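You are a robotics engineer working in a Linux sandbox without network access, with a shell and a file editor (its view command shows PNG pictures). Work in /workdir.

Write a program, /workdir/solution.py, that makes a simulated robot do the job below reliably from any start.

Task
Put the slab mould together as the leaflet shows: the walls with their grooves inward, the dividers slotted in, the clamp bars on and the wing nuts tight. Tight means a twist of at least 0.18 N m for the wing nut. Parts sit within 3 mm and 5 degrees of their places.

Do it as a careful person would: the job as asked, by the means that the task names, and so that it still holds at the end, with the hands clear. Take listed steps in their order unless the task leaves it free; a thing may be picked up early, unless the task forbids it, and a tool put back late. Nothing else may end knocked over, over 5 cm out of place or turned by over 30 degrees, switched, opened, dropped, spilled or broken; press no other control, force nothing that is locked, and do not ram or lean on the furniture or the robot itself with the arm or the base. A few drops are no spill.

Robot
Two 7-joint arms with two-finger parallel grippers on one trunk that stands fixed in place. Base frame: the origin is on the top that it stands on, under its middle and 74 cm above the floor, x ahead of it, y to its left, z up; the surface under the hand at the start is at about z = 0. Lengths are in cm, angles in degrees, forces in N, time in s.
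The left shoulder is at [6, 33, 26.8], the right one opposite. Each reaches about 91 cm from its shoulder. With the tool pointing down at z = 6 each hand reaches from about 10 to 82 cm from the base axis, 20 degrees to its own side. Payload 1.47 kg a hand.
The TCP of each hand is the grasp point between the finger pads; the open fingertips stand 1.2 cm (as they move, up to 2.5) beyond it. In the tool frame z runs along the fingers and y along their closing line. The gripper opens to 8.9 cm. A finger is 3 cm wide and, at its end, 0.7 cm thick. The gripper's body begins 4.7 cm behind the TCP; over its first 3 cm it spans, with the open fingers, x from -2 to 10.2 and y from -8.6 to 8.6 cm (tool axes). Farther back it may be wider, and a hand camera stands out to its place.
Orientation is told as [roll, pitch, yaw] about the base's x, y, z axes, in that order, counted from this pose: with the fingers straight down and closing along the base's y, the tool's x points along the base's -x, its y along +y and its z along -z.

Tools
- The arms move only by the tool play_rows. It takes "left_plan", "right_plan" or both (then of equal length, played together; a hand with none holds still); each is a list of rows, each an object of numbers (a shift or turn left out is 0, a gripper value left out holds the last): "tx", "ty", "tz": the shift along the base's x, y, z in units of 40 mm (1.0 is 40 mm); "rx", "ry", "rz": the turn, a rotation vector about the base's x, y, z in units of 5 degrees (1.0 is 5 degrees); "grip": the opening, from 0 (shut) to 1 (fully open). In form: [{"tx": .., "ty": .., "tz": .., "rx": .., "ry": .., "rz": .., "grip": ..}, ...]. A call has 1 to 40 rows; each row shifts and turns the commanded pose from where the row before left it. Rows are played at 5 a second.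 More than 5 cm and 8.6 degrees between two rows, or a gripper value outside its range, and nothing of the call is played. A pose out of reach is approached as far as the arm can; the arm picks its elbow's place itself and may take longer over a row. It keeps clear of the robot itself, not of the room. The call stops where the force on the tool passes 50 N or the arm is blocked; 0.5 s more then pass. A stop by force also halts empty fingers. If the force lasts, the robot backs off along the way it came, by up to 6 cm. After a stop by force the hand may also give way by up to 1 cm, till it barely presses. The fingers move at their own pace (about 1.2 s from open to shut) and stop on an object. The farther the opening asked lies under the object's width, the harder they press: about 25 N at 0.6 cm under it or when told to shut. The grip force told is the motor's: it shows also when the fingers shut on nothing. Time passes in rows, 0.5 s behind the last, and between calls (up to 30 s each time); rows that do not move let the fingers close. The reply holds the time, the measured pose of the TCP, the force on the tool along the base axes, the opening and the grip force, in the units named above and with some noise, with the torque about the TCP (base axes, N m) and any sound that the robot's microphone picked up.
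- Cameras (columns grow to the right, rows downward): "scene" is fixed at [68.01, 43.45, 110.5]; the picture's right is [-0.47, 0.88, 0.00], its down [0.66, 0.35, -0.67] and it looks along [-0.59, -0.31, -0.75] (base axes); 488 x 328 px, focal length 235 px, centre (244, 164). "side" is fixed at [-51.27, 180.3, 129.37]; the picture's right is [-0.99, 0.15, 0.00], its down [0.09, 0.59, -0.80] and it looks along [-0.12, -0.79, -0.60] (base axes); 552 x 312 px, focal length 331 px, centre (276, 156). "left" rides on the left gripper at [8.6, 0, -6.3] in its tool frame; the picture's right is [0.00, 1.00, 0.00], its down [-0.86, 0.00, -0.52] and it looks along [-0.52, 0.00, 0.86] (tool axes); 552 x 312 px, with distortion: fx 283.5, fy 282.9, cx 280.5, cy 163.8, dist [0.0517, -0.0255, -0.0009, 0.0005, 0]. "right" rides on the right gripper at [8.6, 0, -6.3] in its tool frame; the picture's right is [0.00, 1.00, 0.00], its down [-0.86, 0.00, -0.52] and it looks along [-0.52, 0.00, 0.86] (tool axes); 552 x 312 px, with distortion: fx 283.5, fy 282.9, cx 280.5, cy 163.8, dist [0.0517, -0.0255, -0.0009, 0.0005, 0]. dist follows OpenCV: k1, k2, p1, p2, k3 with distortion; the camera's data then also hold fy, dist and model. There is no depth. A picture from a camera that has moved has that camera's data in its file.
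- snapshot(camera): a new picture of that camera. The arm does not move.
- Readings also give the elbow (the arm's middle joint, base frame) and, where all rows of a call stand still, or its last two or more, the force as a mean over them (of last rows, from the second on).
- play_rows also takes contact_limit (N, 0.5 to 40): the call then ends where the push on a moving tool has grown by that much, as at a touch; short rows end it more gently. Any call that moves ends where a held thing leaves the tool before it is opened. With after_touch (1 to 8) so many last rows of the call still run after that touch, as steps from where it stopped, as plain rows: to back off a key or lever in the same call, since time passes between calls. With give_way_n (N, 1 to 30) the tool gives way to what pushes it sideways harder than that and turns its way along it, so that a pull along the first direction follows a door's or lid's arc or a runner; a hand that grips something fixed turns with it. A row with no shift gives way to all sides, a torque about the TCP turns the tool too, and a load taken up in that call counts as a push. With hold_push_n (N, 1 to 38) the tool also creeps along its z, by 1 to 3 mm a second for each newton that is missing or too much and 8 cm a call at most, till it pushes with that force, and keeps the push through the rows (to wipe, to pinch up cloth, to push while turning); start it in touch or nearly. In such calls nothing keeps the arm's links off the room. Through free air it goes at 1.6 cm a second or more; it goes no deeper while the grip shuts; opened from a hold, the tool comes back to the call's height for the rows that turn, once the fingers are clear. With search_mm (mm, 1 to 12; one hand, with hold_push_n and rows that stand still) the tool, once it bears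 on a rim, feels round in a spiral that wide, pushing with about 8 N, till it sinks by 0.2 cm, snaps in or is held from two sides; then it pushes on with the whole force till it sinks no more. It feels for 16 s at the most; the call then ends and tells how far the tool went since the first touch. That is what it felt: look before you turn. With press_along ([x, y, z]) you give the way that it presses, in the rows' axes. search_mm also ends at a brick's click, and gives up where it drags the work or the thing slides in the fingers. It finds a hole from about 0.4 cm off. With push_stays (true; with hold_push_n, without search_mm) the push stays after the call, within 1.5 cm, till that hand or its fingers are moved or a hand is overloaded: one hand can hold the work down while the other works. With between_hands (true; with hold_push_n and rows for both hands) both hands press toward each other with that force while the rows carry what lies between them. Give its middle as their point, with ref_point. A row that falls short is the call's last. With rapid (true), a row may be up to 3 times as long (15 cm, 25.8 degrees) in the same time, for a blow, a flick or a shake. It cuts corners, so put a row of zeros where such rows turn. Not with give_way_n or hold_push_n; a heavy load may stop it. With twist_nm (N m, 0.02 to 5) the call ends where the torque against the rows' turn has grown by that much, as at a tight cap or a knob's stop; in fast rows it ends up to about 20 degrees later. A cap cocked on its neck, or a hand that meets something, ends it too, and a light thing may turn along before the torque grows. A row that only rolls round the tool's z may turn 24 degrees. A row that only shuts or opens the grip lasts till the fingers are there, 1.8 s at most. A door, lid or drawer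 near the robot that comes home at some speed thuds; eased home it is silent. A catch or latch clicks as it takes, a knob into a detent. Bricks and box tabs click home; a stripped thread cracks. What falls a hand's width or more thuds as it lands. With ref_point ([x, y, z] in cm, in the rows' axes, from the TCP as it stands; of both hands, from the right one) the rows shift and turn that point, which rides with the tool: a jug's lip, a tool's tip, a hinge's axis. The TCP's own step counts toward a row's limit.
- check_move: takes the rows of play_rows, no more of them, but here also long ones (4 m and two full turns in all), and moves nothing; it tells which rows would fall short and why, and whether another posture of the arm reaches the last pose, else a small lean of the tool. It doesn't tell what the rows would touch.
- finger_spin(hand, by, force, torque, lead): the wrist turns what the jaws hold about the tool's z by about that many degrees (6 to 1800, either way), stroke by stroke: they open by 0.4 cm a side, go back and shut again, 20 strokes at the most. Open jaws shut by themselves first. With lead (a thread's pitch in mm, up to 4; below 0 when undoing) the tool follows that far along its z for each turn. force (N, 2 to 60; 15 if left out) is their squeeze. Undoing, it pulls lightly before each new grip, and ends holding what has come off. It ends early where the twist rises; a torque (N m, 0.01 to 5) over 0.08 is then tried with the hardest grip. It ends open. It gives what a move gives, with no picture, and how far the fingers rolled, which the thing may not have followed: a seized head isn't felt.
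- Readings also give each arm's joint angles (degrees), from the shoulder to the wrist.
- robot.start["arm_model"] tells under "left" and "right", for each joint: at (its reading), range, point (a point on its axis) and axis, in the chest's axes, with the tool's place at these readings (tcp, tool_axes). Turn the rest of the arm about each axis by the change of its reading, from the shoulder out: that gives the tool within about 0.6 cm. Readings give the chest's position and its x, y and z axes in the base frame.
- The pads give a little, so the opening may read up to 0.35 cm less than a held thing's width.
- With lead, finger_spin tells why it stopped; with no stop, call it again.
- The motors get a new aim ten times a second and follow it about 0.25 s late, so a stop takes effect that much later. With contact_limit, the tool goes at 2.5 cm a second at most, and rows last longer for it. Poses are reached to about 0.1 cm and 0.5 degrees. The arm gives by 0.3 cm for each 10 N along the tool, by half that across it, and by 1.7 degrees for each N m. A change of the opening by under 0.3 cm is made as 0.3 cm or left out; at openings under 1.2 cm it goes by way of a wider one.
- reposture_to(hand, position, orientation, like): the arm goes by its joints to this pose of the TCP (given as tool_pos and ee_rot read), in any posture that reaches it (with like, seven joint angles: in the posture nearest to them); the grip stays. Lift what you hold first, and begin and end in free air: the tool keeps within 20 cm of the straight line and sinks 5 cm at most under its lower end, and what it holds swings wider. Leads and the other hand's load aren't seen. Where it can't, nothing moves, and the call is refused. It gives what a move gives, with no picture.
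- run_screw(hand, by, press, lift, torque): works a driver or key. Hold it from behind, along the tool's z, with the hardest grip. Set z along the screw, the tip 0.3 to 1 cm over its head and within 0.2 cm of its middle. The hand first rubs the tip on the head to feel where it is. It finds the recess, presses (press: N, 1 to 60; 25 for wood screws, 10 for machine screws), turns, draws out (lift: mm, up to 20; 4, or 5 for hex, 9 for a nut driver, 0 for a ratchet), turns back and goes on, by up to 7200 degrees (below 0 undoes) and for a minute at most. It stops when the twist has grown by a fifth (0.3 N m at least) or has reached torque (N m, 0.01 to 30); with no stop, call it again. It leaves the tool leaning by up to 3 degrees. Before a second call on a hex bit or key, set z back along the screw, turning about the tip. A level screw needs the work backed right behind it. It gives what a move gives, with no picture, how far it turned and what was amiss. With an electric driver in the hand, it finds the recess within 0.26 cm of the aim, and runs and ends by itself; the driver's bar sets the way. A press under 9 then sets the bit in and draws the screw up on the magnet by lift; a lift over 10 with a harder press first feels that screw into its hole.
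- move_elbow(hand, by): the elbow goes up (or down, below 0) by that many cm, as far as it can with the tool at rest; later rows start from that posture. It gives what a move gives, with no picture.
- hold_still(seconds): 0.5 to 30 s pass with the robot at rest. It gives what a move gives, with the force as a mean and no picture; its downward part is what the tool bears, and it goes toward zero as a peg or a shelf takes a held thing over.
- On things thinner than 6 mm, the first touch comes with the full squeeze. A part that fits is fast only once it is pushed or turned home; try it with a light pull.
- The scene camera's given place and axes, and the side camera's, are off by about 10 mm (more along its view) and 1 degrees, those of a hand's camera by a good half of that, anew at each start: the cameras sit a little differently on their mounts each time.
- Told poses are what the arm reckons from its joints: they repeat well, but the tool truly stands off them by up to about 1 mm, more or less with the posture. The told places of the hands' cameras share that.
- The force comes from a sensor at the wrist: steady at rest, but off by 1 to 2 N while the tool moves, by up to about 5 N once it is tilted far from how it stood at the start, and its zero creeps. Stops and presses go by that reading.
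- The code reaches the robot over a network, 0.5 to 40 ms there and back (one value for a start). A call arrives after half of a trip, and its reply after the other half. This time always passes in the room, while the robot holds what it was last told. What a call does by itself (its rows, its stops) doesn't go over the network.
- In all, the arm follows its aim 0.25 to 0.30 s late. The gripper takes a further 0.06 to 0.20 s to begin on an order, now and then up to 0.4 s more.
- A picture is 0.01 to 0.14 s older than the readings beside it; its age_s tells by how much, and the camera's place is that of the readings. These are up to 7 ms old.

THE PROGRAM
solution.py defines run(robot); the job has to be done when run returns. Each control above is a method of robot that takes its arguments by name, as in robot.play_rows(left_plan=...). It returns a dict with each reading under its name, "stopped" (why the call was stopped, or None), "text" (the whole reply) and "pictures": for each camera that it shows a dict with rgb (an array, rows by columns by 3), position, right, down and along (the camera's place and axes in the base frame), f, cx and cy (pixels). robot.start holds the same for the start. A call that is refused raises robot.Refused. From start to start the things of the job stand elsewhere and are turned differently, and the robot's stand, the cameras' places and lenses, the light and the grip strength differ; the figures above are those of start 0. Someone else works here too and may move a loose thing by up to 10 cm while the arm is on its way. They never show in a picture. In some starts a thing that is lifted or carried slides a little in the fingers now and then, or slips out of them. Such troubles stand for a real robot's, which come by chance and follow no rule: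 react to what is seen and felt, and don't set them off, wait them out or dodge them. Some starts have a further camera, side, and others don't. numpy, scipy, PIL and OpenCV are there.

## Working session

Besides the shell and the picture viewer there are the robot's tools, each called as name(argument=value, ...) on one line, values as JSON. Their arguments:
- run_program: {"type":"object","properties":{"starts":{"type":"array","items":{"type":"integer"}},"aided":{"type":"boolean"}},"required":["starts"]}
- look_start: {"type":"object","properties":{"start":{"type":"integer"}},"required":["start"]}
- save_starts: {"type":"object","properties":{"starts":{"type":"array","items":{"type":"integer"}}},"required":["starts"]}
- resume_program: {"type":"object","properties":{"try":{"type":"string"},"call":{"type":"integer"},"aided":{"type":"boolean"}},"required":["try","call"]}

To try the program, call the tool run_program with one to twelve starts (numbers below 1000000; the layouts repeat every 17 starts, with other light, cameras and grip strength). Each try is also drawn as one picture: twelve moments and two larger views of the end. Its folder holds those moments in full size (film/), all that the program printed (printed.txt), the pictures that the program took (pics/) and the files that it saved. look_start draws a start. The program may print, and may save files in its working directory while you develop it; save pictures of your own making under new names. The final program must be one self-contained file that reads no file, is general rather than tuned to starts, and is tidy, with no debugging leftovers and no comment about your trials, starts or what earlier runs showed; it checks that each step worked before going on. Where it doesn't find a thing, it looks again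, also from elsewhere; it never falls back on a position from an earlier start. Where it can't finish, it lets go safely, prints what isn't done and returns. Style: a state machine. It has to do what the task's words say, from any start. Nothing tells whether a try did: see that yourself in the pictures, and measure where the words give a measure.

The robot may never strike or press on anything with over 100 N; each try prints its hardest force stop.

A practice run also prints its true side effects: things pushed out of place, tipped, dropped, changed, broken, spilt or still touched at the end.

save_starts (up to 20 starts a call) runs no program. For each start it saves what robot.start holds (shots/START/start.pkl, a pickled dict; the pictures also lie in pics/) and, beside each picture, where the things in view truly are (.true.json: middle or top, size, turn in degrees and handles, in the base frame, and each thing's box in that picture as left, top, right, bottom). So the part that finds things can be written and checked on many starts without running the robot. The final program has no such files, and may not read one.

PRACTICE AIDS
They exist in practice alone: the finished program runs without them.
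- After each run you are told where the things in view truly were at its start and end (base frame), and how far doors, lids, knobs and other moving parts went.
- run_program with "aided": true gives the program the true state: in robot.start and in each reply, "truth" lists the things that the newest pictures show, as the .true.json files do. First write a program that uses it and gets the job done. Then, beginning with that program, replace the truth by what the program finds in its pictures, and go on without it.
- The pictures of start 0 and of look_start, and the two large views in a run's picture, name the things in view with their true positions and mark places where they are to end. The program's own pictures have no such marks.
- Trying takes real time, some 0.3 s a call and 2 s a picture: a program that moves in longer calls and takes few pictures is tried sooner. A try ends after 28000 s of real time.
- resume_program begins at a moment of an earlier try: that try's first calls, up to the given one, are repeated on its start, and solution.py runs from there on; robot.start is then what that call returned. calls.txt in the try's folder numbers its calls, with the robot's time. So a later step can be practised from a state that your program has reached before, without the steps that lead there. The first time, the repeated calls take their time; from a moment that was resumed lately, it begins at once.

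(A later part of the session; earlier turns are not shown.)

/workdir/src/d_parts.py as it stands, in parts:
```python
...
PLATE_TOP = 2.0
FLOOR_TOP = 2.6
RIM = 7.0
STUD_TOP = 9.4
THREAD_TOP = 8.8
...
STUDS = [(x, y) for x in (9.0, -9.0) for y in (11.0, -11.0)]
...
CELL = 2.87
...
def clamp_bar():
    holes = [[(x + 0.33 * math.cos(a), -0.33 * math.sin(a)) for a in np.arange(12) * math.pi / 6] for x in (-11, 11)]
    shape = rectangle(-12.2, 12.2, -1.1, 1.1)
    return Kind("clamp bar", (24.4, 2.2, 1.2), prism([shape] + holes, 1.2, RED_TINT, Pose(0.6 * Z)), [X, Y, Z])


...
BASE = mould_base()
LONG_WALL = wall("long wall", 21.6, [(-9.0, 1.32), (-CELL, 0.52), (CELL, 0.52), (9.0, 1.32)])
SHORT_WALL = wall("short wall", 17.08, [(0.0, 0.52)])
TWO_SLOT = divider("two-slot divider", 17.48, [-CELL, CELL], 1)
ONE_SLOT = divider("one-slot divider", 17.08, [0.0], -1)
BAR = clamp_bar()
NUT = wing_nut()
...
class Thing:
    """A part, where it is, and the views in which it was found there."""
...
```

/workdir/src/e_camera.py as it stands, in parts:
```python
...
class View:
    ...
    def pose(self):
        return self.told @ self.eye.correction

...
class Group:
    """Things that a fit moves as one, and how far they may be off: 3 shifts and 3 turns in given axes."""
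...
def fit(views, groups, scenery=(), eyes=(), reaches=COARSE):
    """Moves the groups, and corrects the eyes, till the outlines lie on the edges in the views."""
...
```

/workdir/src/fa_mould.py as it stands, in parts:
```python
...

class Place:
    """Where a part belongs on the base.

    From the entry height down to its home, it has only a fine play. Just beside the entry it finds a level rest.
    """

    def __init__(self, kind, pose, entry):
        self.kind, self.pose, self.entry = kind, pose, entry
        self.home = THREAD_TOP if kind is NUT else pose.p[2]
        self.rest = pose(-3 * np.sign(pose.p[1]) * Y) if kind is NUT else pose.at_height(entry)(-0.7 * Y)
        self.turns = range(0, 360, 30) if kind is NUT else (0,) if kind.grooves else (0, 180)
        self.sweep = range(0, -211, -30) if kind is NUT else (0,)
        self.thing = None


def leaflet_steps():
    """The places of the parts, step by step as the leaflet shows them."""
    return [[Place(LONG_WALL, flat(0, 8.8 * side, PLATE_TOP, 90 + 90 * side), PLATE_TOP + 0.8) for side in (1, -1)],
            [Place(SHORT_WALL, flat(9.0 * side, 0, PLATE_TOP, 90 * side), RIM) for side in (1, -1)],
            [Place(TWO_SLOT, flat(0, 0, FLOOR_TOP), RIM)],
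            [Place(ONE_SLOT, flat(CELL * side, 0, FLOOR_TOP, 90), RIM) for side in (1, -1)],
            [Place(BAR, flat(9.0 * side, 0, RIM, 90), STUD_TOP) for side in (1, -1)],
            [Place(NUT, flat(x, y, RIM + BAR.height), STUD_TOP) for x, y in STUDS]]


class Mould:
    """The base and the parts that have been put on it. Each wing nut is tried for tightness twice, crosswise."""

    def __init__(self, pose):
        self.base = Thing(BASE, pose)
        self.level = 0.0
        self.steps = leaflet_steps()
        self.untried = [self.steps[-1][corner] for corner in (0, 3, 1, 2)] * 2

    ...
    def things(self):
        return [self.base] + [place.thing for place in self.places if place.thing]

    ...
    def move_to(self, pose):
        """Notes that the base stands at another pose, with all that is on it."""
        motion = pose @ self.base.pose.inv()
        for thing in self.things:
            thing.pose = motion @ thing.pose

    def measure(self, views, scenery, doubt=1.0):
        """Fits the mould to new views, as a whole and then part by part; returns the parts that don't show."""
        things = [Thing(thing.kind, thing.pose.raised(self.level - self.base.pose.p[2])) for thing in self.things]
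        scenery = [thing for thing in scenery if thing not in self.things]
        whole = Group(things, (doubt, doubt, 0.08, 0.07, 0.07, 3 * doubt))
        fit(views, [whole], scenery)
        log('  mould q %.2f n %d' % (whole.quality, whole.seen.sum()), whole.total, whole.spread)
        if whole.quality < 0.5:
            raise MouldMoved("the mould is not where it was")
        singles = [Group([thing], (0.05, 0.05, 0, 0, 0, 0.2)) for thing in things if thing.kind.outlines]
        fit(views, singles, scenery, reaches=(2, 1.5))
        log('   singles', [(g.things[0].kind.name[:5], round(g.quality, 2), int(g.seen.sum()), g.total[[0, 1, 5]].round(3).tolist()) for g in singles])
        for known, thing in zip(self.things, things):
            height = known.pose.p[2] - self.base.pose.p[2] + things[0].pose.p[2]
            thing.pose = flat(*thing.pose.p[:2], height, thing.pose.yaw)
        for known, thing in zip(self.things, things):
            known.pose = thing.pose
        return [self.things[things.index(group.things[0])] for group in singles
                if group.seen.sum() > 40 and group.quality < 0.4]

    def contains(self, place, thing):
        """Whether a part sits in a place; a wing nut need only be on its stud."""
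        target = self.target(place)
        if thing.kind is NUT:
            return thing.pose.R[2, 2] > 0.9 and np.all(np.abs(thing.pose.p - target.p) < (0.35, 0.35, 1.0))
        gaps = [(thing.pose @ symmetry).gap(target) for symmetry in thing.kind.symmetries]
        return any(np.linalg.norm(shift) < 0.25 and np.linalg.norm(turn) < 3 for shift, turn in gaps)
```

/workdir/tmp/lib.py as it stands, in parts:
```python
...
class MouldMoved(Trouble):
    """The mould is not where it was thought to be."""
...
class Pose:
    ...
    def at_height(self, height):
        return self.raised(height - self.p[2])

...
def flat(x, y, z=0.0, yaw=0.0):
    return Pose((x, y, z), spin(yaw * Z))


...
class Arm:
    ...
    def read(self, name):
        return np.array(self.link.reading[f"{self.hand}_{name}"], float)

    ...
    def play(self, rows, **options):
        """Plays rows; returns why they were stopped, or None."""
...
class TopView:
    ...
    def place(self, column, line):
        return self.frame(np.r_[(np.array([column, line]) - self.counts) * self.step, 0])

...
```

```bash
cd /workdir && cat t34.py; cat off.py; cat dryall.sh; sed -n 283,298p src/h_job.py; cat res.sh lg.sh
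```

```text
src=open('t33.py').read().split("def errs")[0]
exec(src)
import copy
lib=open('tmp/lib.py').read()
M0=Match
def variant(old,new):
    g=dict(globals()); code=lib[lib.index('class Match'):lib.index('class Group')]
    assert old in code; exec(code.replace(old,new),g); return g['Match']
U='((flank < 0.3) | (flank > 4) | (scale > 15))'
VAR={'cur':M0,'f4':variant(U,'((flank < 0.3) | (flank > 4))'),'f6':variant(U,'((flank < 0.3) | (flank > 6))'),'f8':variant(U,'((flank < 0.6) | (flank > 8))')}
def refit_whole(c,nobase=False,prior=(0.08,0.07)):
    s,call,shot,v,job,load,tb,th=c; m=job.mould
    base=m.base.pose.at_height(m.level)
    things=[Thing(BASE,base)]+[Thing(p.kind,base@p.pose.turned(wrap((base.inv()@p.thing.pose).yaw-p.pose.yaw+45,360)//90*90*Z if p.kind is not NUT else 0*Z)) for p in m.places if p.thing]
    use=things[1:] if nobase and len(things)>4 else things
    g=Group(use,(.3,.3,prior[0],prior[1],prior[1],1),base)
    fit([v],[g],job.room.loose+[load]+([things[0]] if use is not things else []))
    if use is not things:
        p=[p for p in m.places if p.thing][0]; things[0].pose=things[1].pose@(base.inv()@(base@p.pose)).inv()
    return things[0].pose,g
def rel(c,base):
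    s,call,shot,v,job,load,tb,th=c; R=spin(v.tool.yaw*Z)
    z=load.pose.p[2]-base.p[2]; at=base(base.local(load.middle)*[1,1,0]+(z*Z)); # where the mould frame puts the held part's axis
    local=base.local(load.pose.p)*[1,1,0]; shift=base(local+z*Z)-(flat(*base.p,base.yaw)(local+z*Z))
    eb=((base.p+0*shift-tb['centre'])*[1,1,0])@R; eh=((load.middle-th['centre'])*[1,1,0])@R
    return np.r_[eb[:2],eh[:2]]
def report(name,E):
    E=np.array(E); out=name.ljust(14)
    for kinds in ((LONG_WALL,),(SHORT_WALL,),(ONE_SLOT,TWO_SLOT),(BAR,),(NUT,)):
        k=np.array([c[5].kind in kinds and c[7]['tilt']<3+9*(c[5].kind is NUT) for c in cases]); r=E[k,2:]-E[k,:2]
        out+=' | %s n%d mean %5.2f %5.2f rms %.2f %.2f base %.2f %.2f'%(kinds[0].name[:4],k.sum(),*r.mean(0),*np.sqrt((r**2).mean(0)),*np.sqrt((E[k,:2]**2).mean(0)))
    print(out.replace(' | ','\n   '),flush=True)
if __name__=='__main__':
  cases=[c for c in cases if not(c[0]==33 and c[1]>1000)]
  report('as run',[rel(c,c[4].mould.base.pose) for c in cases])
  for n,Mv in VAR.items():
    Match=Mv
    report(n,[rel(c,refit_whole(c)[0]) for c in cases])
  Match=VAR['f6']
  report('f6 nobase',[rel(c,refit_whole(c,True)[0]) for c in cases])
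import sys,json,glob,os,pickle,time
exec(open('/workdir/tmp/lib.py').read())
log=print
from montage import montage
np.set_printoptions(precision=3,suppress=True,linewidth=200)
CAM=Pose([8.64,0,-6.24],np.c_[[0,1,0],[-.8552,0,-.5182],[-.5182,0,.8552]])
def load_view(png,eye,opening=8.87):
    j=json.load(open(png[:-4]+'.json')); j['rgb']=cv2.imread(png)[...,::-1].copy()
    v=View(j,eye,Boxes()); v.robot_boxes=gripper_boxes(opening).placed(v.told@CAM.inv()).grown(.2); v.name=os.path.basename(png); return v
def draw(v,things,k=2,reach=1.5,gamma=.8,others=()):
    im=cv2.resize(((v.rgb[...,::-1]/255.)**gamma*255).astype(np.uint8),None,fx=k,fy=k,interpolation=cv2.INTER_CUBIC)
    c=v.colours()
    for t in things:
        m=Match(v,c,t,joined(o.boxes for o in list(things)+list(others) if o is not t).grown(.15),reach)
        for p,h in zip(v.project(m.points),m.hits):
            cv2.circle(im,tuple(((p+.5)*k-.5).round().astype(int)),1 if k>2 else 0,(0,255,0) if h else (0,0,255),-1)
    return im
def edge_report(views,thing,others=()):
    """mean outward offset in cm for every straight edge"""
    o=thing.outline; key=np.round(np.c_[o.outward,(o.points*o.outward).sum(1),o.points[:,2]],2); acc={}
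    for v in views:
        m=Match(v,v.colours(),thing,joined(x.boxes for x in others if x is not thing).grown(.15),2)
        rate=(m.pull*(o.outward[m.index]@thing.pose.R.T)).sum(1)
        for i,d,r,s in zip(m.index,m.offset,rate,m.strength):
            if s>3: acc.setdefault(tuple(key[i]),[]).append((d/r,d))
    for k,a in sorted(acc.items()):
        a=np.array(a)
        if len(a)>8: print('  n',np.array(k[:2]),'at',k[3],'z',k[4],'N',len(a),'cm %.3f px %.2f mad %.2f'%(np.median(a[:,0]),np.median(a[:,1]),np.median(abs(a[:,1]-np.median(a[:,1])))))
class FakeRobot:
    def __init__(s,start): s.start=start
def load_shots(path,eyes=None):
    D=pickle.load(open(path,'rb')); link=Link(FakeRobot(D['start'])); arms=[Arm(link,h) for h in HANDS]
    eyes=eyes or {h:Eye() for h in HANDS}; V=[]
    for s in D['shots']:
        link.reading.update(s['reading']); a=arms[HANDS.index(s['hand'])]; o=arms[1-HANDS.index(s['hand'])]
        fingers=finger_boxes(a.opening)
        v=View(s['picture'],eyes[s['hand']],TRUNK+o.boxes()+a.pedestal+fingers.placed(a.pose).grown(.15)); v.hand=s['hand']; v.truth=s['reading'].get('truth',[]); v.tag=s.get('tag'); v.tool=a.pose; V.append(v)
    return V,eyes,arms,D
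def gray(a,k=1):
    lo,hi=np.percentile(a,[.2,99.9]); im=np.clip((a-lo)/(hi-lo),0,1)*255
    return cv2.resize(cv2.cvtColor(im.astype(np.uint8),cv2.COLOR_GRAY2BGR),None,fx=k,fy=k)
def all_truth(V):
    T=[]
    for v in V:
        for t in v.truth:
            if not any(t['name']==u['name'] and np.allclose(t['centre'],u['centre'],atol=.3) for u in T): T.append(t)
    return T
import base64,zlib,io
def state_of(run,call,link=None):
    S=pickle.load(open(f'runs/{run}/states.pkl','rb'))
    class U(pickle.Unpickler):
        def persistent_load(s,k): return link if k=='link' else None if k=='view' else globals()[k]
    return U(io.BytesIO(zlib.decompress(base64.b64decode(S[call])))).load()[0]
def load_run(run,call):
    job=state_of(run,call); V,eyes,arms,D=load_shots(f'runs/{run}/shots.pkl',{a.hand:a.eye for a in job.arms})
    for a in job.arms: a.link=arms[0].link
    return V,job

def job_at(run,call):
    D=pickle.load(open(f'runs/{run}/shots.pkl','rb')); link=Link(FakeRobot(D['start'])); job=state_of(run,call,link)
    link.reading.update(getattr(job,'reading',{})); upgrade(job); return job
def put(arm,pose,opening=None):
    r=arm.link.reading; r[arm.hand+'_tool_pos']=pose.p; r[arm.hand+'_ee_rot']=Rotation.from_matrix(pose.R@TOOL_DOWN).as_euler('xyz',degrees=True); r[arm.hand+'_joint angles']=arm.chain.solve(pose,True)
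    if opening is not None: r[arm.hand+'_gripper_width']=opening

def upgrade(job):
    room=job.room
    room.__dict__.setdefault('chance',np.random.default_rng(0))
    for a in job.arms: a.__dict__.setdefault('balked',False); c=functools.partial(Boxes.column,*a.chain.shoulder[:2]); a.stem=c(6.4,0,1.5)+c(5,0,33)
    m=room.mould
    if m:
        m.__dict__.setdefault('untried',[m.steps[-1][c] for c in (0,3,1,2)]*2)
        for p in m.places: p.home=THREAD_TOP if p.kind is NUT else p.pose.p[2]
    if 'other_work' not in room.__dict__:
        f=room.fixtures; foot=Pose(f.centres[2],f.axes[2])@Pose((0,-29.75,-75))
        room.fixtures=leaflet_boxes(foot)+wall_boxes(foot)+Boxes(f.centres[3:],f.axes[3:],f.halves[3:]); room.other_work=leaflet_boxes(foot,36,120)
        parts=[t for t in room.loose if t.kind in (ONE_SLOT,TWO_SLOT)]
        if parts: room.other_work+=Holder(parts,job.bench,21.5,1.75).beyond
#!/bin/bash
cd /workdir; L=${@:-$(seq 0 16)}
export OMP_NUM_THREADS=1 OPENBLAS_NUM_THREADS=1
echo $L | tr ' ' '\n' | xargs -P2 -I{} sh -c 'python dry.py {} > tmp/dry{}.txt 2>&1'
for n in $L; do grep -v "put together" tmp/dry$n.txt | tail -12 | cut -c1-260; done
        giving, taking = self.plan.holds[:2]
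        giver, taker = giving.arm, taking.arm
        self.room.park(taker)
        self.room.go(giver, self.plan.meetings[0] @ giver.held.pose.inv())
        giver.straighten()
        taker.set_opening(taking.grip.opening)
        self.room.go(taker, (giver.load.pose @ taking.grip.pose).backed(7))
        load = giver.load
        refit(load, [self.room.view(giver), self.room.view(taker)], (0.3, 0.15, 0.3, 2, 5, 2), giver.pose.backed(-2))
        giver.held.pose = giver.pose.inv() @ load.pose
        if not self.reach_for(giver, taker, taking.grip):
            raise Trouble(f"the {taker.hand} hand could not take the {load.kind.name}")
        taker.take(Thing(load.kind, giver.load.pose @ taking.grip.symmetry))
        taking.grip = taking.grip.mirrored(taking.grip.symmetry)
        del self.plan.holds[0], self.plan.meetings[0]
        giver.release(giving.grip.opening)
#!/bin/bash
# usage: res.sh RUN CALL [exp]  -> solution.py that resumes there
cd /workdir; python - "$1" "$2" <<'P'
import pickle,sys
S=pickle.load(open(f'runs/{sys.argv[1]}/states.pkl','rb')); c=int(sys.argv[2])
open('tmp/resume.py','w').write(f'\nRESUME=({c},{S[c]!r})\n')
P
./build.sh devlog.py tmp/resume.py ${3:-exp5.py}
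#!/bin/bash
# compact log: lg.sh RUN [from-call] [grep -v pattern]
sed -e 's/np.float64(\([^)]*\))/\1/g; s/array(\(\[[^]]*\]\))/\1/g; s/  */ /g; s/\[ /[/g; s/ ,/,/g; s/ \]/]/g' runs/$1/out.txt | awk -v c=${2:-0} '/^== /{on=($4>=c)} on' | grep -v -E "reposture|notches|singles|standing|^ ?$|^== carry${3:+|$3}" | cut -c1-${W:-200}
```

```bash
cd /workdir && grep -B1 -A3 "robot's body" runs/02[5-8]*/out.txt | grep -v reposture | cut -c1-260 | head -60; cat dry.py | head -80
```

```text
runs/027_start5/out.txt-     at left [35.3  29.74  8.84] [ -0.5 -34.6 -39.9] [ -1.8 -29.1   5.1 175.6  79.6  23.1  70.5] F [ 0.2 -0.6 -0.1] T [0.06 0.02 0.04] w 4.57 0.1
runs/027_start5/out.txt:      left hand out of reach, approached as far as the arm can: row 2 (row 2: the arm would meet the robot's body; short by 0.3 cm and 3.0 degrees)
runs/027_start5/out.txt-   way left winding 2.0 25
runs/027_start5/out.txt-TRIAL 22 -46 -0.15 tilt 106 q 0.78 wid 3.34 1 -0.18 w 3.17 3.17 3.17 lean -0.67 F [-0.5 -0.7  0.2] t 696
--
runs/027_start5/out.txt-     at left [35.22 27.95  9.19] [ 13.8 -25.8 -64.6] [  0.9 -31.1  15.  176.4  72.5  17.8  66.9] F [-0.2  0.1 -0.2] T [-0.02 -0.04  0.02] w 4.46 0.1
runs/027_start5/out.txt:      left hand out of reach, approached as far as the arm can: row 6 (row 6: the arm would meet the robot's body; short by 0.1 cm and 5.0 degrees) | stops so far: 1, the hardest at 50 N
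runs/027_start5/out.txt-   way left winding 2.0 14
runs/027_start5/out.txt-TRIAL 0 -108 -0.40 tilt 111 q 0.81 wid 2.77 1 -0.17 w 2.16 2.16 2.16 lean 0.33 F [ 0.2 -0.3  0.6] t 1086
--
runs/028_start21/out.txt-     at right [ -7.26 -11.84  19.46] [  4.8   1.7 -91.2] [115.8 -44.    9.5 158.4   1.8  66.6  33.1] F [1.3 0.1 0.4] T [-0.04  0.2  -0.01] w 2.67 0.1
runs/028_start21/out.txt:      right hand out of reach, approached as far as the arm can: row 1 (row 1: the arm would meet the robot's body; short by 0.4 cm and 2.0 degrees) | stops so far: 1, the hardest at 50 N
runs/028_start21/out.txt-== regroup call 377 real 760 clock 756.4 shot 69
runs/028_start21/out.txt-== choose call 379 real 761 clock 758.2 shot 69
--
runs/028_start21/out.txt-     at right [ -7.1  -12.49  35.61] [  0.1  -0.3 -93. ] [124.7 -45.2  -1.3 132.8  -0.8  92.6  36.8] F [ 0.9 -0.1  0.3] T [ 0.    0.14 -0.02] w 2.67 0.0
runs/028_start21/out.txt:      right hand out of reach, approached as far as the arm can: row 6 (row 6: the arm would meet the robot's body; short by 2.4 cm and 4.0 degrees) | stops so far: 1, the hardest at 50 N
runs/028_start21/out.txt-   way right winding 2.0 14
runs/028_start21/out.txt-   TROUBLE the right hand did not arrive: it fell short
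runs/028_start21/out.txt-     from [124.7 -45.2  -1.3 132.8  -0.8  92.6  36.8] goal [-11.554 -12.304  27.972] [130.724 -41.298   0.    143.381  -0.501  78.31    6.697]
runs/028_start21/out.txt-     at right [ -7.08 -12.52  35.61] [  0.   -0.2 -93.1] [124.7 -45.3  -1.3 132.9  -0.8  92.5  36.9] F [1.  0.1 0. ] T [-0.02  0.15 -0.02] w 2.67 0.0
runs/028_start21/out.txt:      right hand out of reach, approached as far as the arm can: row 1 (row 1: the arm would meet the robot's body; short by 1.3 cm and 4.0 degrees) | stops so far: 1, the hardest at 50 N
runs/028_start21/out.txt-   way right winding 2.0 21
runs/028_start21/out.txt-   TROUBLE the right hand did not arrive: it fell short
runs/028_start21/out.txt-     from [124.7 -45.3  -1.3 132.9  -0.8  92.5  36.9] goal [ -8.805 -15.42   30.755] [130.021 -50.259   0.    143.399   0.083  86.977  -9.133]
runs/028_start21/out.txt-     at right [ -7.08 -12.51  35.61] [  0.   -0.2 -93.1] [124.7 -45.3  -1.3 132.9  -0.8  92.5  36.9] F [ 1.3 -0.2  0.4] T [ 0.01  0.19 -0.02] w 2.67 0.0
runs/028_start21/out.txt:      right hand out of reach, approached as far as the arm can: row 1 (row 1: the arm would meet the robot's body; short by 0.8 cm and 7.0 degrees) | stops so far: 1, the hardest at 50 N
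runs/028_start21/out.txt-    notches [np.float64(-0.04), np.float64(0.01), np.float64(-0.04), np.float64(0.01)]
runs/028_start21/out.txt-   stray 0.42 q 0.90 0.69 overlap -5.26 [ -5.98  -12.042   7.689] [ 0.016  0.083 -0.996] [0.055 0.054 0.048 0.499 1.08  0.986]
runs/028_start21/out.txt-    notches [np.float64(-0.04), np.float64(0.01), np.float64(-0.04), np.float64(0.01)]
--
runs/028_start21/out.txt-     at right [ -7.08 -12.51  35.61] [  0.   -0.2 -93.1] [124.7 -45.3  -1.3 132.9  -0.8  92.5  36.9] F [ 1.3 -0.2  0.2] T [ 0.02  0.19 -0.02] w 2.67 0.1
runs/028_start21/out.txt:      right hand out of reach, approached as far as the arm can: row 1 (row 1: the arm would meet the robot's body; short by 0.7 cm and 7.0 degrees) | stops so far: 1, the hardest at 50 N
runs/028_start21/out.txt-== regroup call 394 real 784 clock 786.3 shot 71
runs/028_start21/out.txt-== choose call 395 real 784 clock 787.1 shot 71
runs/028_start21/out.txt-  plan short wall [ -7.759 -10.735   5.844] [('right', array([-1.5  ,  0.   ,  4.825]), array([ 0.,  0., -1.]), np.float64(2.6), array([-9.,  0.,  2.]), 0)] [] None
--
runs/028_start21/out.txt-     at right [ -7.08 -12.51  35.62] [  0.   -0.2 -93.1] [124.7 -45.3  -1.3 132.9  -0.8  92.5  36.9] F [1.3 0.1 0. ] T [-0.04  0.2  -0.02] w 2.67 0.0
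runs/028_start21/out.txt:      right hand out of reach, approached as far as the arm can: row 1 (row 1: the arm would meet the robot's body; short by 0.5 cm and 7.0 degrees) | stops so far: 1, the hardest at 50 N
runs/028_start21/out.txt-== regroup call 397 real 786 clock 789.5 shot 71
runs/028_start21/out.txt-== choose call 398 real 787 clock 790.2 shot 71
runs/028_start21/out.txt-  plan short wall [ -7.759 -10.735   5.844] [('right', array([ 0.975, -0.   ,  4.77 ]), array([ 0.208, -0.   , -0.978]), np.float64(4.7), array([-9.,  0.,  2.]), 0)] [] None
--
runs/028_start21/out.txt-     at right [ -7.08 -12.51  35.62] [  0.   -0.2 -93.1] [124.7 -45.3  -1.3 132.9  -0.8  92.5  36.9] F [ 1.1 -0.2  0.3] T [ 0.02  0.16 -0.02] w 2.67 0.0
runs/028_start21/out.txt:      right hand out of reach, approached as far as the arm can: row 1 (row 1: the arm would meet the robot's body; short by 1.5 cm and 1.0 degrees) | stops so far: 1, the hardest at 50 N
runs/028_start21/out.txt-== regroup call 400 real 789 clock 792.4 shot 71
runs/028_start21/out.txt-== choose call 401 real 789 clock 793.2 shot 71
runs/028_start21/out.txt-  plan short wall [ -7.759 -10.735   5.844] [('right', array([-4.   ,  0.   ,  4.825]), array([ 0.,  0., -1.]), np.float64(3.0), array([-9.,  0.,  2.]), 0)] [] None
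--
runs/028_start21/out.txt-     at right [ -7.08 -12.51  35.61] [  0.   -0.2 -93.1] [124.7 -45.3  -1.3 132.9  -0.8  92.5  36.9] F [1.  0.1 0. ] T [-0.03  0.15 -0.02] w 2.67 0.1
runs/028_start21/out.txt:      right hand out of reach, approached as far as the arm can: row 1 (row 1: the arm would meet the robot's body; short by 1.6 cm and 7.0 degrees) | stops so far: 1, the hardest at 50 N
runs/028_start21/out.txt-== regroup call 403 real 791 clock 795.5 shot 71
runs/028_start21/out.txt-== choose call 404 real 792 clock 796.2 shot 71
runs/028_start21/out.txt-  plan short wall [ -7.759 -10.735   5.844] [('right', array([-1.5  ,  0.   ,  4.825]), array([ 0.,  0., -1.]), np.float64(2.6), array([-9.,  0.,  2.]), 0)] [] None
--
runs/028_start21/out.txt-     at right [ -7.08 -12.51  35.62] [  0.   -0.2 -93.1] [124.7 -45.3  -1.3 132.9  -0.8  92.5  36.9] F [1.2 0.  0.1] T [-0.01  0.18 -0.02] w 2.67 0.1
runs/028_start21/out.txt:      right hand out of reach, approached as far as the arm can: row 1 (row 1: the arm would meet the robot's body; short by 1.6 cm and 4.0 degrees) | stops so far: 1, the hardest at 50 N
runs/028_start21/out.txt-== regroup call 406 real 794 clock 798.5 shot 71
runs/028_start21/out.txt-== choose call 407 real 794 clock 799.3 shot 71
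runs/028_start21/out.txt-  plan short wall [ -7.759 -10.735   5.844] [('right', array([ 0.975, -0.   ,  4.77 ]), array([ 0.208, -0.   , -0.978]), np.float64(4.7), array([-9.,  0.,  2.]), 0)] [] None
"""offline dry run: python dry.py RUN [v]"""
from off import *
import off
run_=sys.argv[1]; run_=run_ if '_' in run_ else ('015_start2' if run_=='2' else glob.glob(f'runs/02[23]_start{run_}')[0][5:]); verbose=len(sys.argv)>2
S=pickle.load(open(f'runs/{run_}/states.pkl','rb'))
job=job_at(run_,sorted(c for c in S if c>60)[0] if 0 else [c for c in sorted(S) if state_of(run_,c).room.loose][0])
off.log=(lambda *a: print(*a)) if verbose else (lambda *a: None)
off.said=lambda t:''
for a in job.arms: a.link.reading.setdefault('text',''); a.link.reading['text']=''
STATE=['']; ROWS=[0]; WORST={}
def play(self,rows,**o):
    pose=self.pose; op=None
    for r in rows:
        pose=Pose(pose.p+4*np.array([r['tx'],r['ty'],r['tz']]),spin(5*np.array([r['rx'],r['ry'],r['rz']]))@pose.R)
        if 'grip' in r: op=r['grip']*FULL_OPEN
    ROWS[0]+=len(rows)
    j=self.chain.solve(pose,True)
    if j is None or self.chain.margin(j)<0: print('   UNREACHABLE',STATE[0],self.hand,pose.p,j)
    if j is None: return 'blocked'
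    if op==0: op=WIDTH[0]
    put(self,pose,op); return None
WIDTH=[0]
Arm.play=play; Arm.reposture=lambda s,g: put(s,g); Arm.straighten=lambda s:None
Arm.wrench=lambda s:[]; Arm.settle=lambda s,g,**k: put(s,g); Arm.twist=lambda s,n: 0 if n==2 else 1
Room.view=lambda s,a: None; off.relocate=lambda *a:True; off.refit=lambda *a,**k:True
Mould.measure=lambda *a,**k: []
Job.measure=lambda *a:None
def feel(self,shift,limit=3.,step=.15):
    shift=np.array(shift,float); s=STATE[0]; touch=False
    if s=='line_up': shift=(job.hold.place.rest[2]-job.foot)*Z; touch=True
    if s=='lay_down': shift=-2*Z; touch=True
    if s=='seat' and limit==4.5: shift=(job.hold.place.home-job.foot)*Z; touch=True
    if s in('let_go','run_down'): shift=-1.6*Z; touch=True
    play(self,[row(shift)]); return touch
Arm.feel=feel
def search_near(self):
    kind,pt=self.sought
    if self.plan and self.plan.spot: t=Thing(kind,Pose(self.plan.spot(2.37*Z)+.6*Z,spin(np.random.uniform(0,360)*Z)@spin(115*X)).backed(1.05)); self.room.loose.append(t); self.stray=t; self.plan=None; return self.choose
    print('   LOST',kind.name,pt); return None
Job.search_near=search_near
def search_wide(self): print('   NOT FOUND',self.mould.open_places()[0].kind.name); self.mould.open_places()[0].thing=Thing(self.mould.open_places()[0].kind,self.mould.target(self.mould.open_places()[0])); return self.choose
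Job.search_wide=search_wide
_tn=Job.turn_nut
def tn(self,a,s,**k):
    _tn(self,a,s,**k); return STATE[0]=='tighten'
Job.turn_nut=tn
np.random.seed(0); state=job.make_room; t0=time.time(); out=[]
while state:
    STATE[0]=n=state.__name__; t1=time.time()
    if job.plan: WIDTH[0]=job.plan.holds[1 if n=='hand_over' else 0].grip.width if n!='let_go' else 0
    if n=='make_room': WIDTH[0]=RAIL_WIDTH; b0=job.mould.base.pose.p
    if n=='tighten': WIDTH[0]=.37; job.arms[0].link.reading.update(left_wrist_torque=[0,0,1],right_wrist_torque=[0,0,1])
    if verbose: print('==',n)
    try: state=state()
    except Trouble as t: print('   in',n,job.plan and (job.plan.thing.kind.name,job.plan.thing.middle),end=' '); state=job.setback(state,t)
    if n=='make_room' and (b0!=job.mould.base.pose.p).any(): out.append('slide%s'%(job.mould.base.pose.p-b0).round(1))
    if time.time()-t1>20: print('   SLOW',n,round(time.time()-t1))
    if n=='choose' and state and state.__name__=='hover':
        p=job.plan; out.append(p.thing.kind.name[:3]+':'+''.join(h.arm.hand[0] for h in p.holds)+('*' if p.spot else '')+'%.0f'%sum(h.cost for h in p.holds))
    if job.all_setbacks>5: break
print(run_,' '.join(out),'rows',ROWS[0],'cpu',round(time.time()-t0))
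```

```bash
cd /workdir && cp -r src tmp/src_before_029 && python - <<'P'
import re
def sub(path,old,new,count=1):
    s=open(path).read(); assert s.count(old)>=1,(path,old); assert count!=1 or s.count(old)==1,(path,old,s.count(old)); open(path,'w').write(s.replace(old,new))

# 2, 3
sub('src/e_camera.py','((flank < 0.3) | (flank > 4) | (scale > 15))','((flank < 0.3) | (flank > 6))')
sub('src/d_parts.py','(x + 0.33 * math.cos(a), -0.33 * math.sin(a))','(x + 0.39 * math.cos(a), -0.39 * math.sin(a))')

s=open('src/fa_mould.py').read()
a=s.index('class Place:'); b=s.index('class Mould:')
s=s[:a]+'''class Place:
    """Where a part belongs on the base. From the entry height down to its home, it has only a fine play.

    The rests are spots of the mould on which the part can be set down level for a moment, the best first.
    """

    def __init__(self, kind, pose, entry, rests):
        self.kind, self.pose, self.entry, self.rests = kind, pose, entry, np.array(rests, float)
        self.home = THREAD_TOP if kind is NUT else pose.p[2]
        self.turns = range(0, 360, 30) if kind is NUT else (0,) if kind.grooves else (0, 180)
        self.sweep = range(0, -211, -30) if kind is NUT else (0,)
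        self.thing = None


def leaflet_steps():
    """The places of the parts, step by step as the leaflet shows them."""
    sides, ledge, bar_top = (1, -1), PLATE_TOP + 0.8, RIM + BAR.height
    return [[Place(LONG_WALL, flat(0, 8.8 * side, PLATE_TOP, 90 + 90 * side), ledge, [(0, 9.5 * side, ledge)])
             for side in sides],
            [Place(SHORT_WALL, flat(9.0 * side, 0, PLATE_TOP, 90 * side), RIM,
                   [(x * side, 0, z) for x, z in ((11.75, ledge), (-11.75, ledge), (-9.6, RIM), (9.7, RIM))])
             for side in sides],
            [Place(TWO_SLOT, flat(0, 0, FLOOR_TOP), RIM, [(0, y, RIM) for y in (9.0, -9.0, 0.7)])],
            [Place(ONE_SLOT, flat(CELL * side, 0, FLOOR_TOP, 90), RIM, [(x * side, 0, RIM) for x in (9.2, -9.2, 3.6)])
             for side in sides],
            [Place(BAR, flat(9.0 * side, 0, RIM, 90), STUD_TOP, [(9.7 * side, 0, STUD_TOP)]) for side in sides],
            [Place(NUT, flat(x, y, bar_top), STUD_TOP, [(x, y - 3 * np.sign(y), bar_top)]) for x, y in STUDS]]


'''+s[b:]
a=s.index('    def measure('); b=s.index('    def contains(')
s=s[:a]+'''    def measure(self, views, scenery, doubt=1.0):
        """Fits the mould as the leaflet shows it to new views, and then each part; returns the parts that don't show."""
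        base = self.base.pose.at_height(self.level)
        places = [place for place in self.places if place.thing and place.kind.outlines]
        ideal = [Thing(BASE, base)] + [Thing(place.kind, base @ place.pose) for place in places]
        whole = Group(ideal, (doubt, doubt, 0.08, 0.07, 0.07, 3 * doubt))
        fit(views, [whole], [thing for thing in scenery if thing.kind is NUT or thing not in self.things])
        log('  mould q %.2f n %d' % (whole.quality, whole.seen.sum()), whole.total, whole.spread)
        if whole.quality < 0.5:
            raise MouldMoved("the mould is not where it was")
        self.move_to(flat(*ideal[0].pose.p, ideal[0].pose.yaw))
        singles = [Group([place.thing], (0.05, 0.05, 0, 0, 0, 0.2)) for place in places]
        if singles:
            fit(views, singles, scenery, reaches=(2, 1.5))
        log('   singles', [(g.things[0].kind.name[:5], round(g.quality, 2), int(g.seen.sum()), g.total[[0, 1, 5]].round(3).tolist()) for g in singles])
        return [group.things[0] for group in singles if group.seen.sum() > 40 and group.quality < 0.4]

'''+s[b:]
open('src/fa_mould.py','w').write(s)
P
grep -n "rest\b\|\.rest" src/*.py | grep -v '"""' | cut -c1-170; grep -h "rest True\|rest False" runs/028*/out.txt | cut -c1-150 | head -40
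```

```text
src/c_arm.py:277:        The arm comes to rest up to half a control step from its aim, and differently after each
src/fa_mould.py:15:        self.kind, self.pose, self.entry, self.rests = kind, pose, entry, np.array(rests, float)
src/h_job.py:362:        aside = self.mould.base.pose.R @ (place.rest - place.pose.p) * [1, 1, 0]
src/h_job.py:363:        arm.follow([self.aim(height).moved(aside) for height in (STUD_TOP + 2.5, place.rest[2] + 1.5)])
src/h_job.py:365:        log('  rest', touched, round(self.foot - place.rest[2], 3), arm.wrench())
src/h_job.py:369:            arm.held.pose = arm.pose.inv() @ level.at_height(self.mould.base.pose.p[2] + place.rest[2])
  rest True -0.047 (array([ 0.1, -0.6, -0.1]), array([ 0.02, -0.06, -0.02]))
  rest True -0.032 (array([ 0. ,  0.2, -0.5]), array([ 0.01, -0.08,  0.03]))
  rest True -0.035 (array([ 0.2,  0.1, -0.6]), array([-0.02,  0.01,  0.03]))
  rest True 0.017 (array([-0.1,  0. ,  0.1]), array([-0.02,  0.  ,  0.01]))
  rest True -0.067 (array([0.5, 0.7, 0.6]), array([-0.1 ,  0.03,  0.02]))
  rest True -0.011 (array([0.3, 0.3, 0.7]), array([-0.11,  0.06,  0.01]))
  rest True 0.018 (array([0.6, 0.8, 0.2]), array([-0.12,  0.08,  0.01]))
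  rest True 0.017 (array([0.5, 0. , 0. ]), array([0.08, 0.05, 0.02]))
  rest True -0.097 (array([ 0.3, -0.1, -0.5]), array([0.11, 0.02, 0.02]))
  rest True 0.033 (array([-0.1,  0. , -0.1]), array([ 0.  , -0.06,  0.01]))
  rest True 0.068 (array([0.6, 1. , 0.2]), array([-0.11,  0.11,  0.02]))
  rest True 0.011 (array([0.3, 1.3, 0.3]), array([-0.18,  0.07,  0.03]))
  rest True 0.16 (array([-0.1, -0.6, -0.5]), array([ 0.06, -0.06, -0.01]))
  rest True -0.019 (array([-0.2,  0.2, -0.4]), array([-0.11, -0.07, -0.01]))
  rest True -0.003 (array([-0.2,  0.6, -0.3]), array([-0.12, -0.01, -0.02]))
  rest True -0.135 (array([ 0.4,  0.7, -0.5]), array([-0.11,  0.04, -0.01]))
  rest False -0.646 (array([-1.1,  0.1,  3.3]), array([ 0.24, -0.22,  0.05]))
  rest False -0.732 (array([-1.2,  0.6,  3.7]), array([ 0.24, -0.19,  0.09]))
  rest False -0.738 (array([-0.8, -0.1,  3.5]), array([ 0.19, -0.25, -0.01]))
  rest False -0.751 (array([-1.3,  0.4,  2.9]), array([ 0.21, -0.18,  0.09]))
  rest False -0.748 (array([-0.8,  0.2,  2.7]), array([ 0.13, -0.23,  0.  ]))
  rest False -0.812 (array([-0.7,  0.2,  2.8]), array([ 0.11, -0.21,  0.  ]))
  rest False -0.76 (array([-0.4,  0.4,  2.5]), array([ 0.16, -0.09,  0.05]))
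  rest False -0.792 (array([-1.3,  0.3,  3.2]), array([ 0.24, -0.16,  0.09]))
  rest False -0.757 (array([-1.2,  0.5,  2.2]), array([ 0.16, -0.15,  0.07]))
  rest True 0.011 (array([ 0.1, -0.5, -0.6]), array([0.14, 0.05, 0.  ]))
  rest True -0.008 (array([-0.4,  0.1, -0.6]), array([ 0.06, -0.08, -0.02]))
  rest True 0.173 (array([-0.6,  0.4,  0.6]), array([ 0.02, -0.23,  0.02]))
  rest False -0.835 (array([ 0.6, -0.1,  2.3]), array([-0.06,  0.23,  0.02]))
  rest False -0.822 (array([ 0.7, -0.6,  2.6]), array([0.02, 0.26, 0.03]))
  rest False -0.909 (array([-0.2, -0.9,  2.2]), array([0.02, 0.18, 0.03]))
  rest False -0.871 (array([ 0. , -0.3,  1.9]), array([0.  , 0.13, 0.01]))
  rest False -0.959 (array([0. , 0.1, 1.3]), array([ 0.03,  0.14, -0.04]))
  rest False -0.898 (array([ 0. , -0.4,  1.6]), array([0.02, 0.13, 0.01]))
  rest False -0.847 (array([-0.4, -0.9,  1.7]), array([0.  , 0.15, 0.03]))
  rest False -0.961 (array([ 0. , -0.2,  1.6]), array([0.02, 0.15, 0.  ]))
  rest False -0.868 (array([ 0. , -0.8,  1.9]), array([-0.01,  0.18,  0.03]))
  rest True -0.071 (array([ 0.4,  0.2, -0.1]), array([ 0.03,  0.03, -0.01]))
  rest True 0.026 (array([ 0.2, -0.1,  0. ]), array([0.01, 0.05, 0.  ]))
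  rest True 0.069 (array([ 0.3,  0.5, -0.3]), array([-0.08,  0.09,  0.  ]))
```

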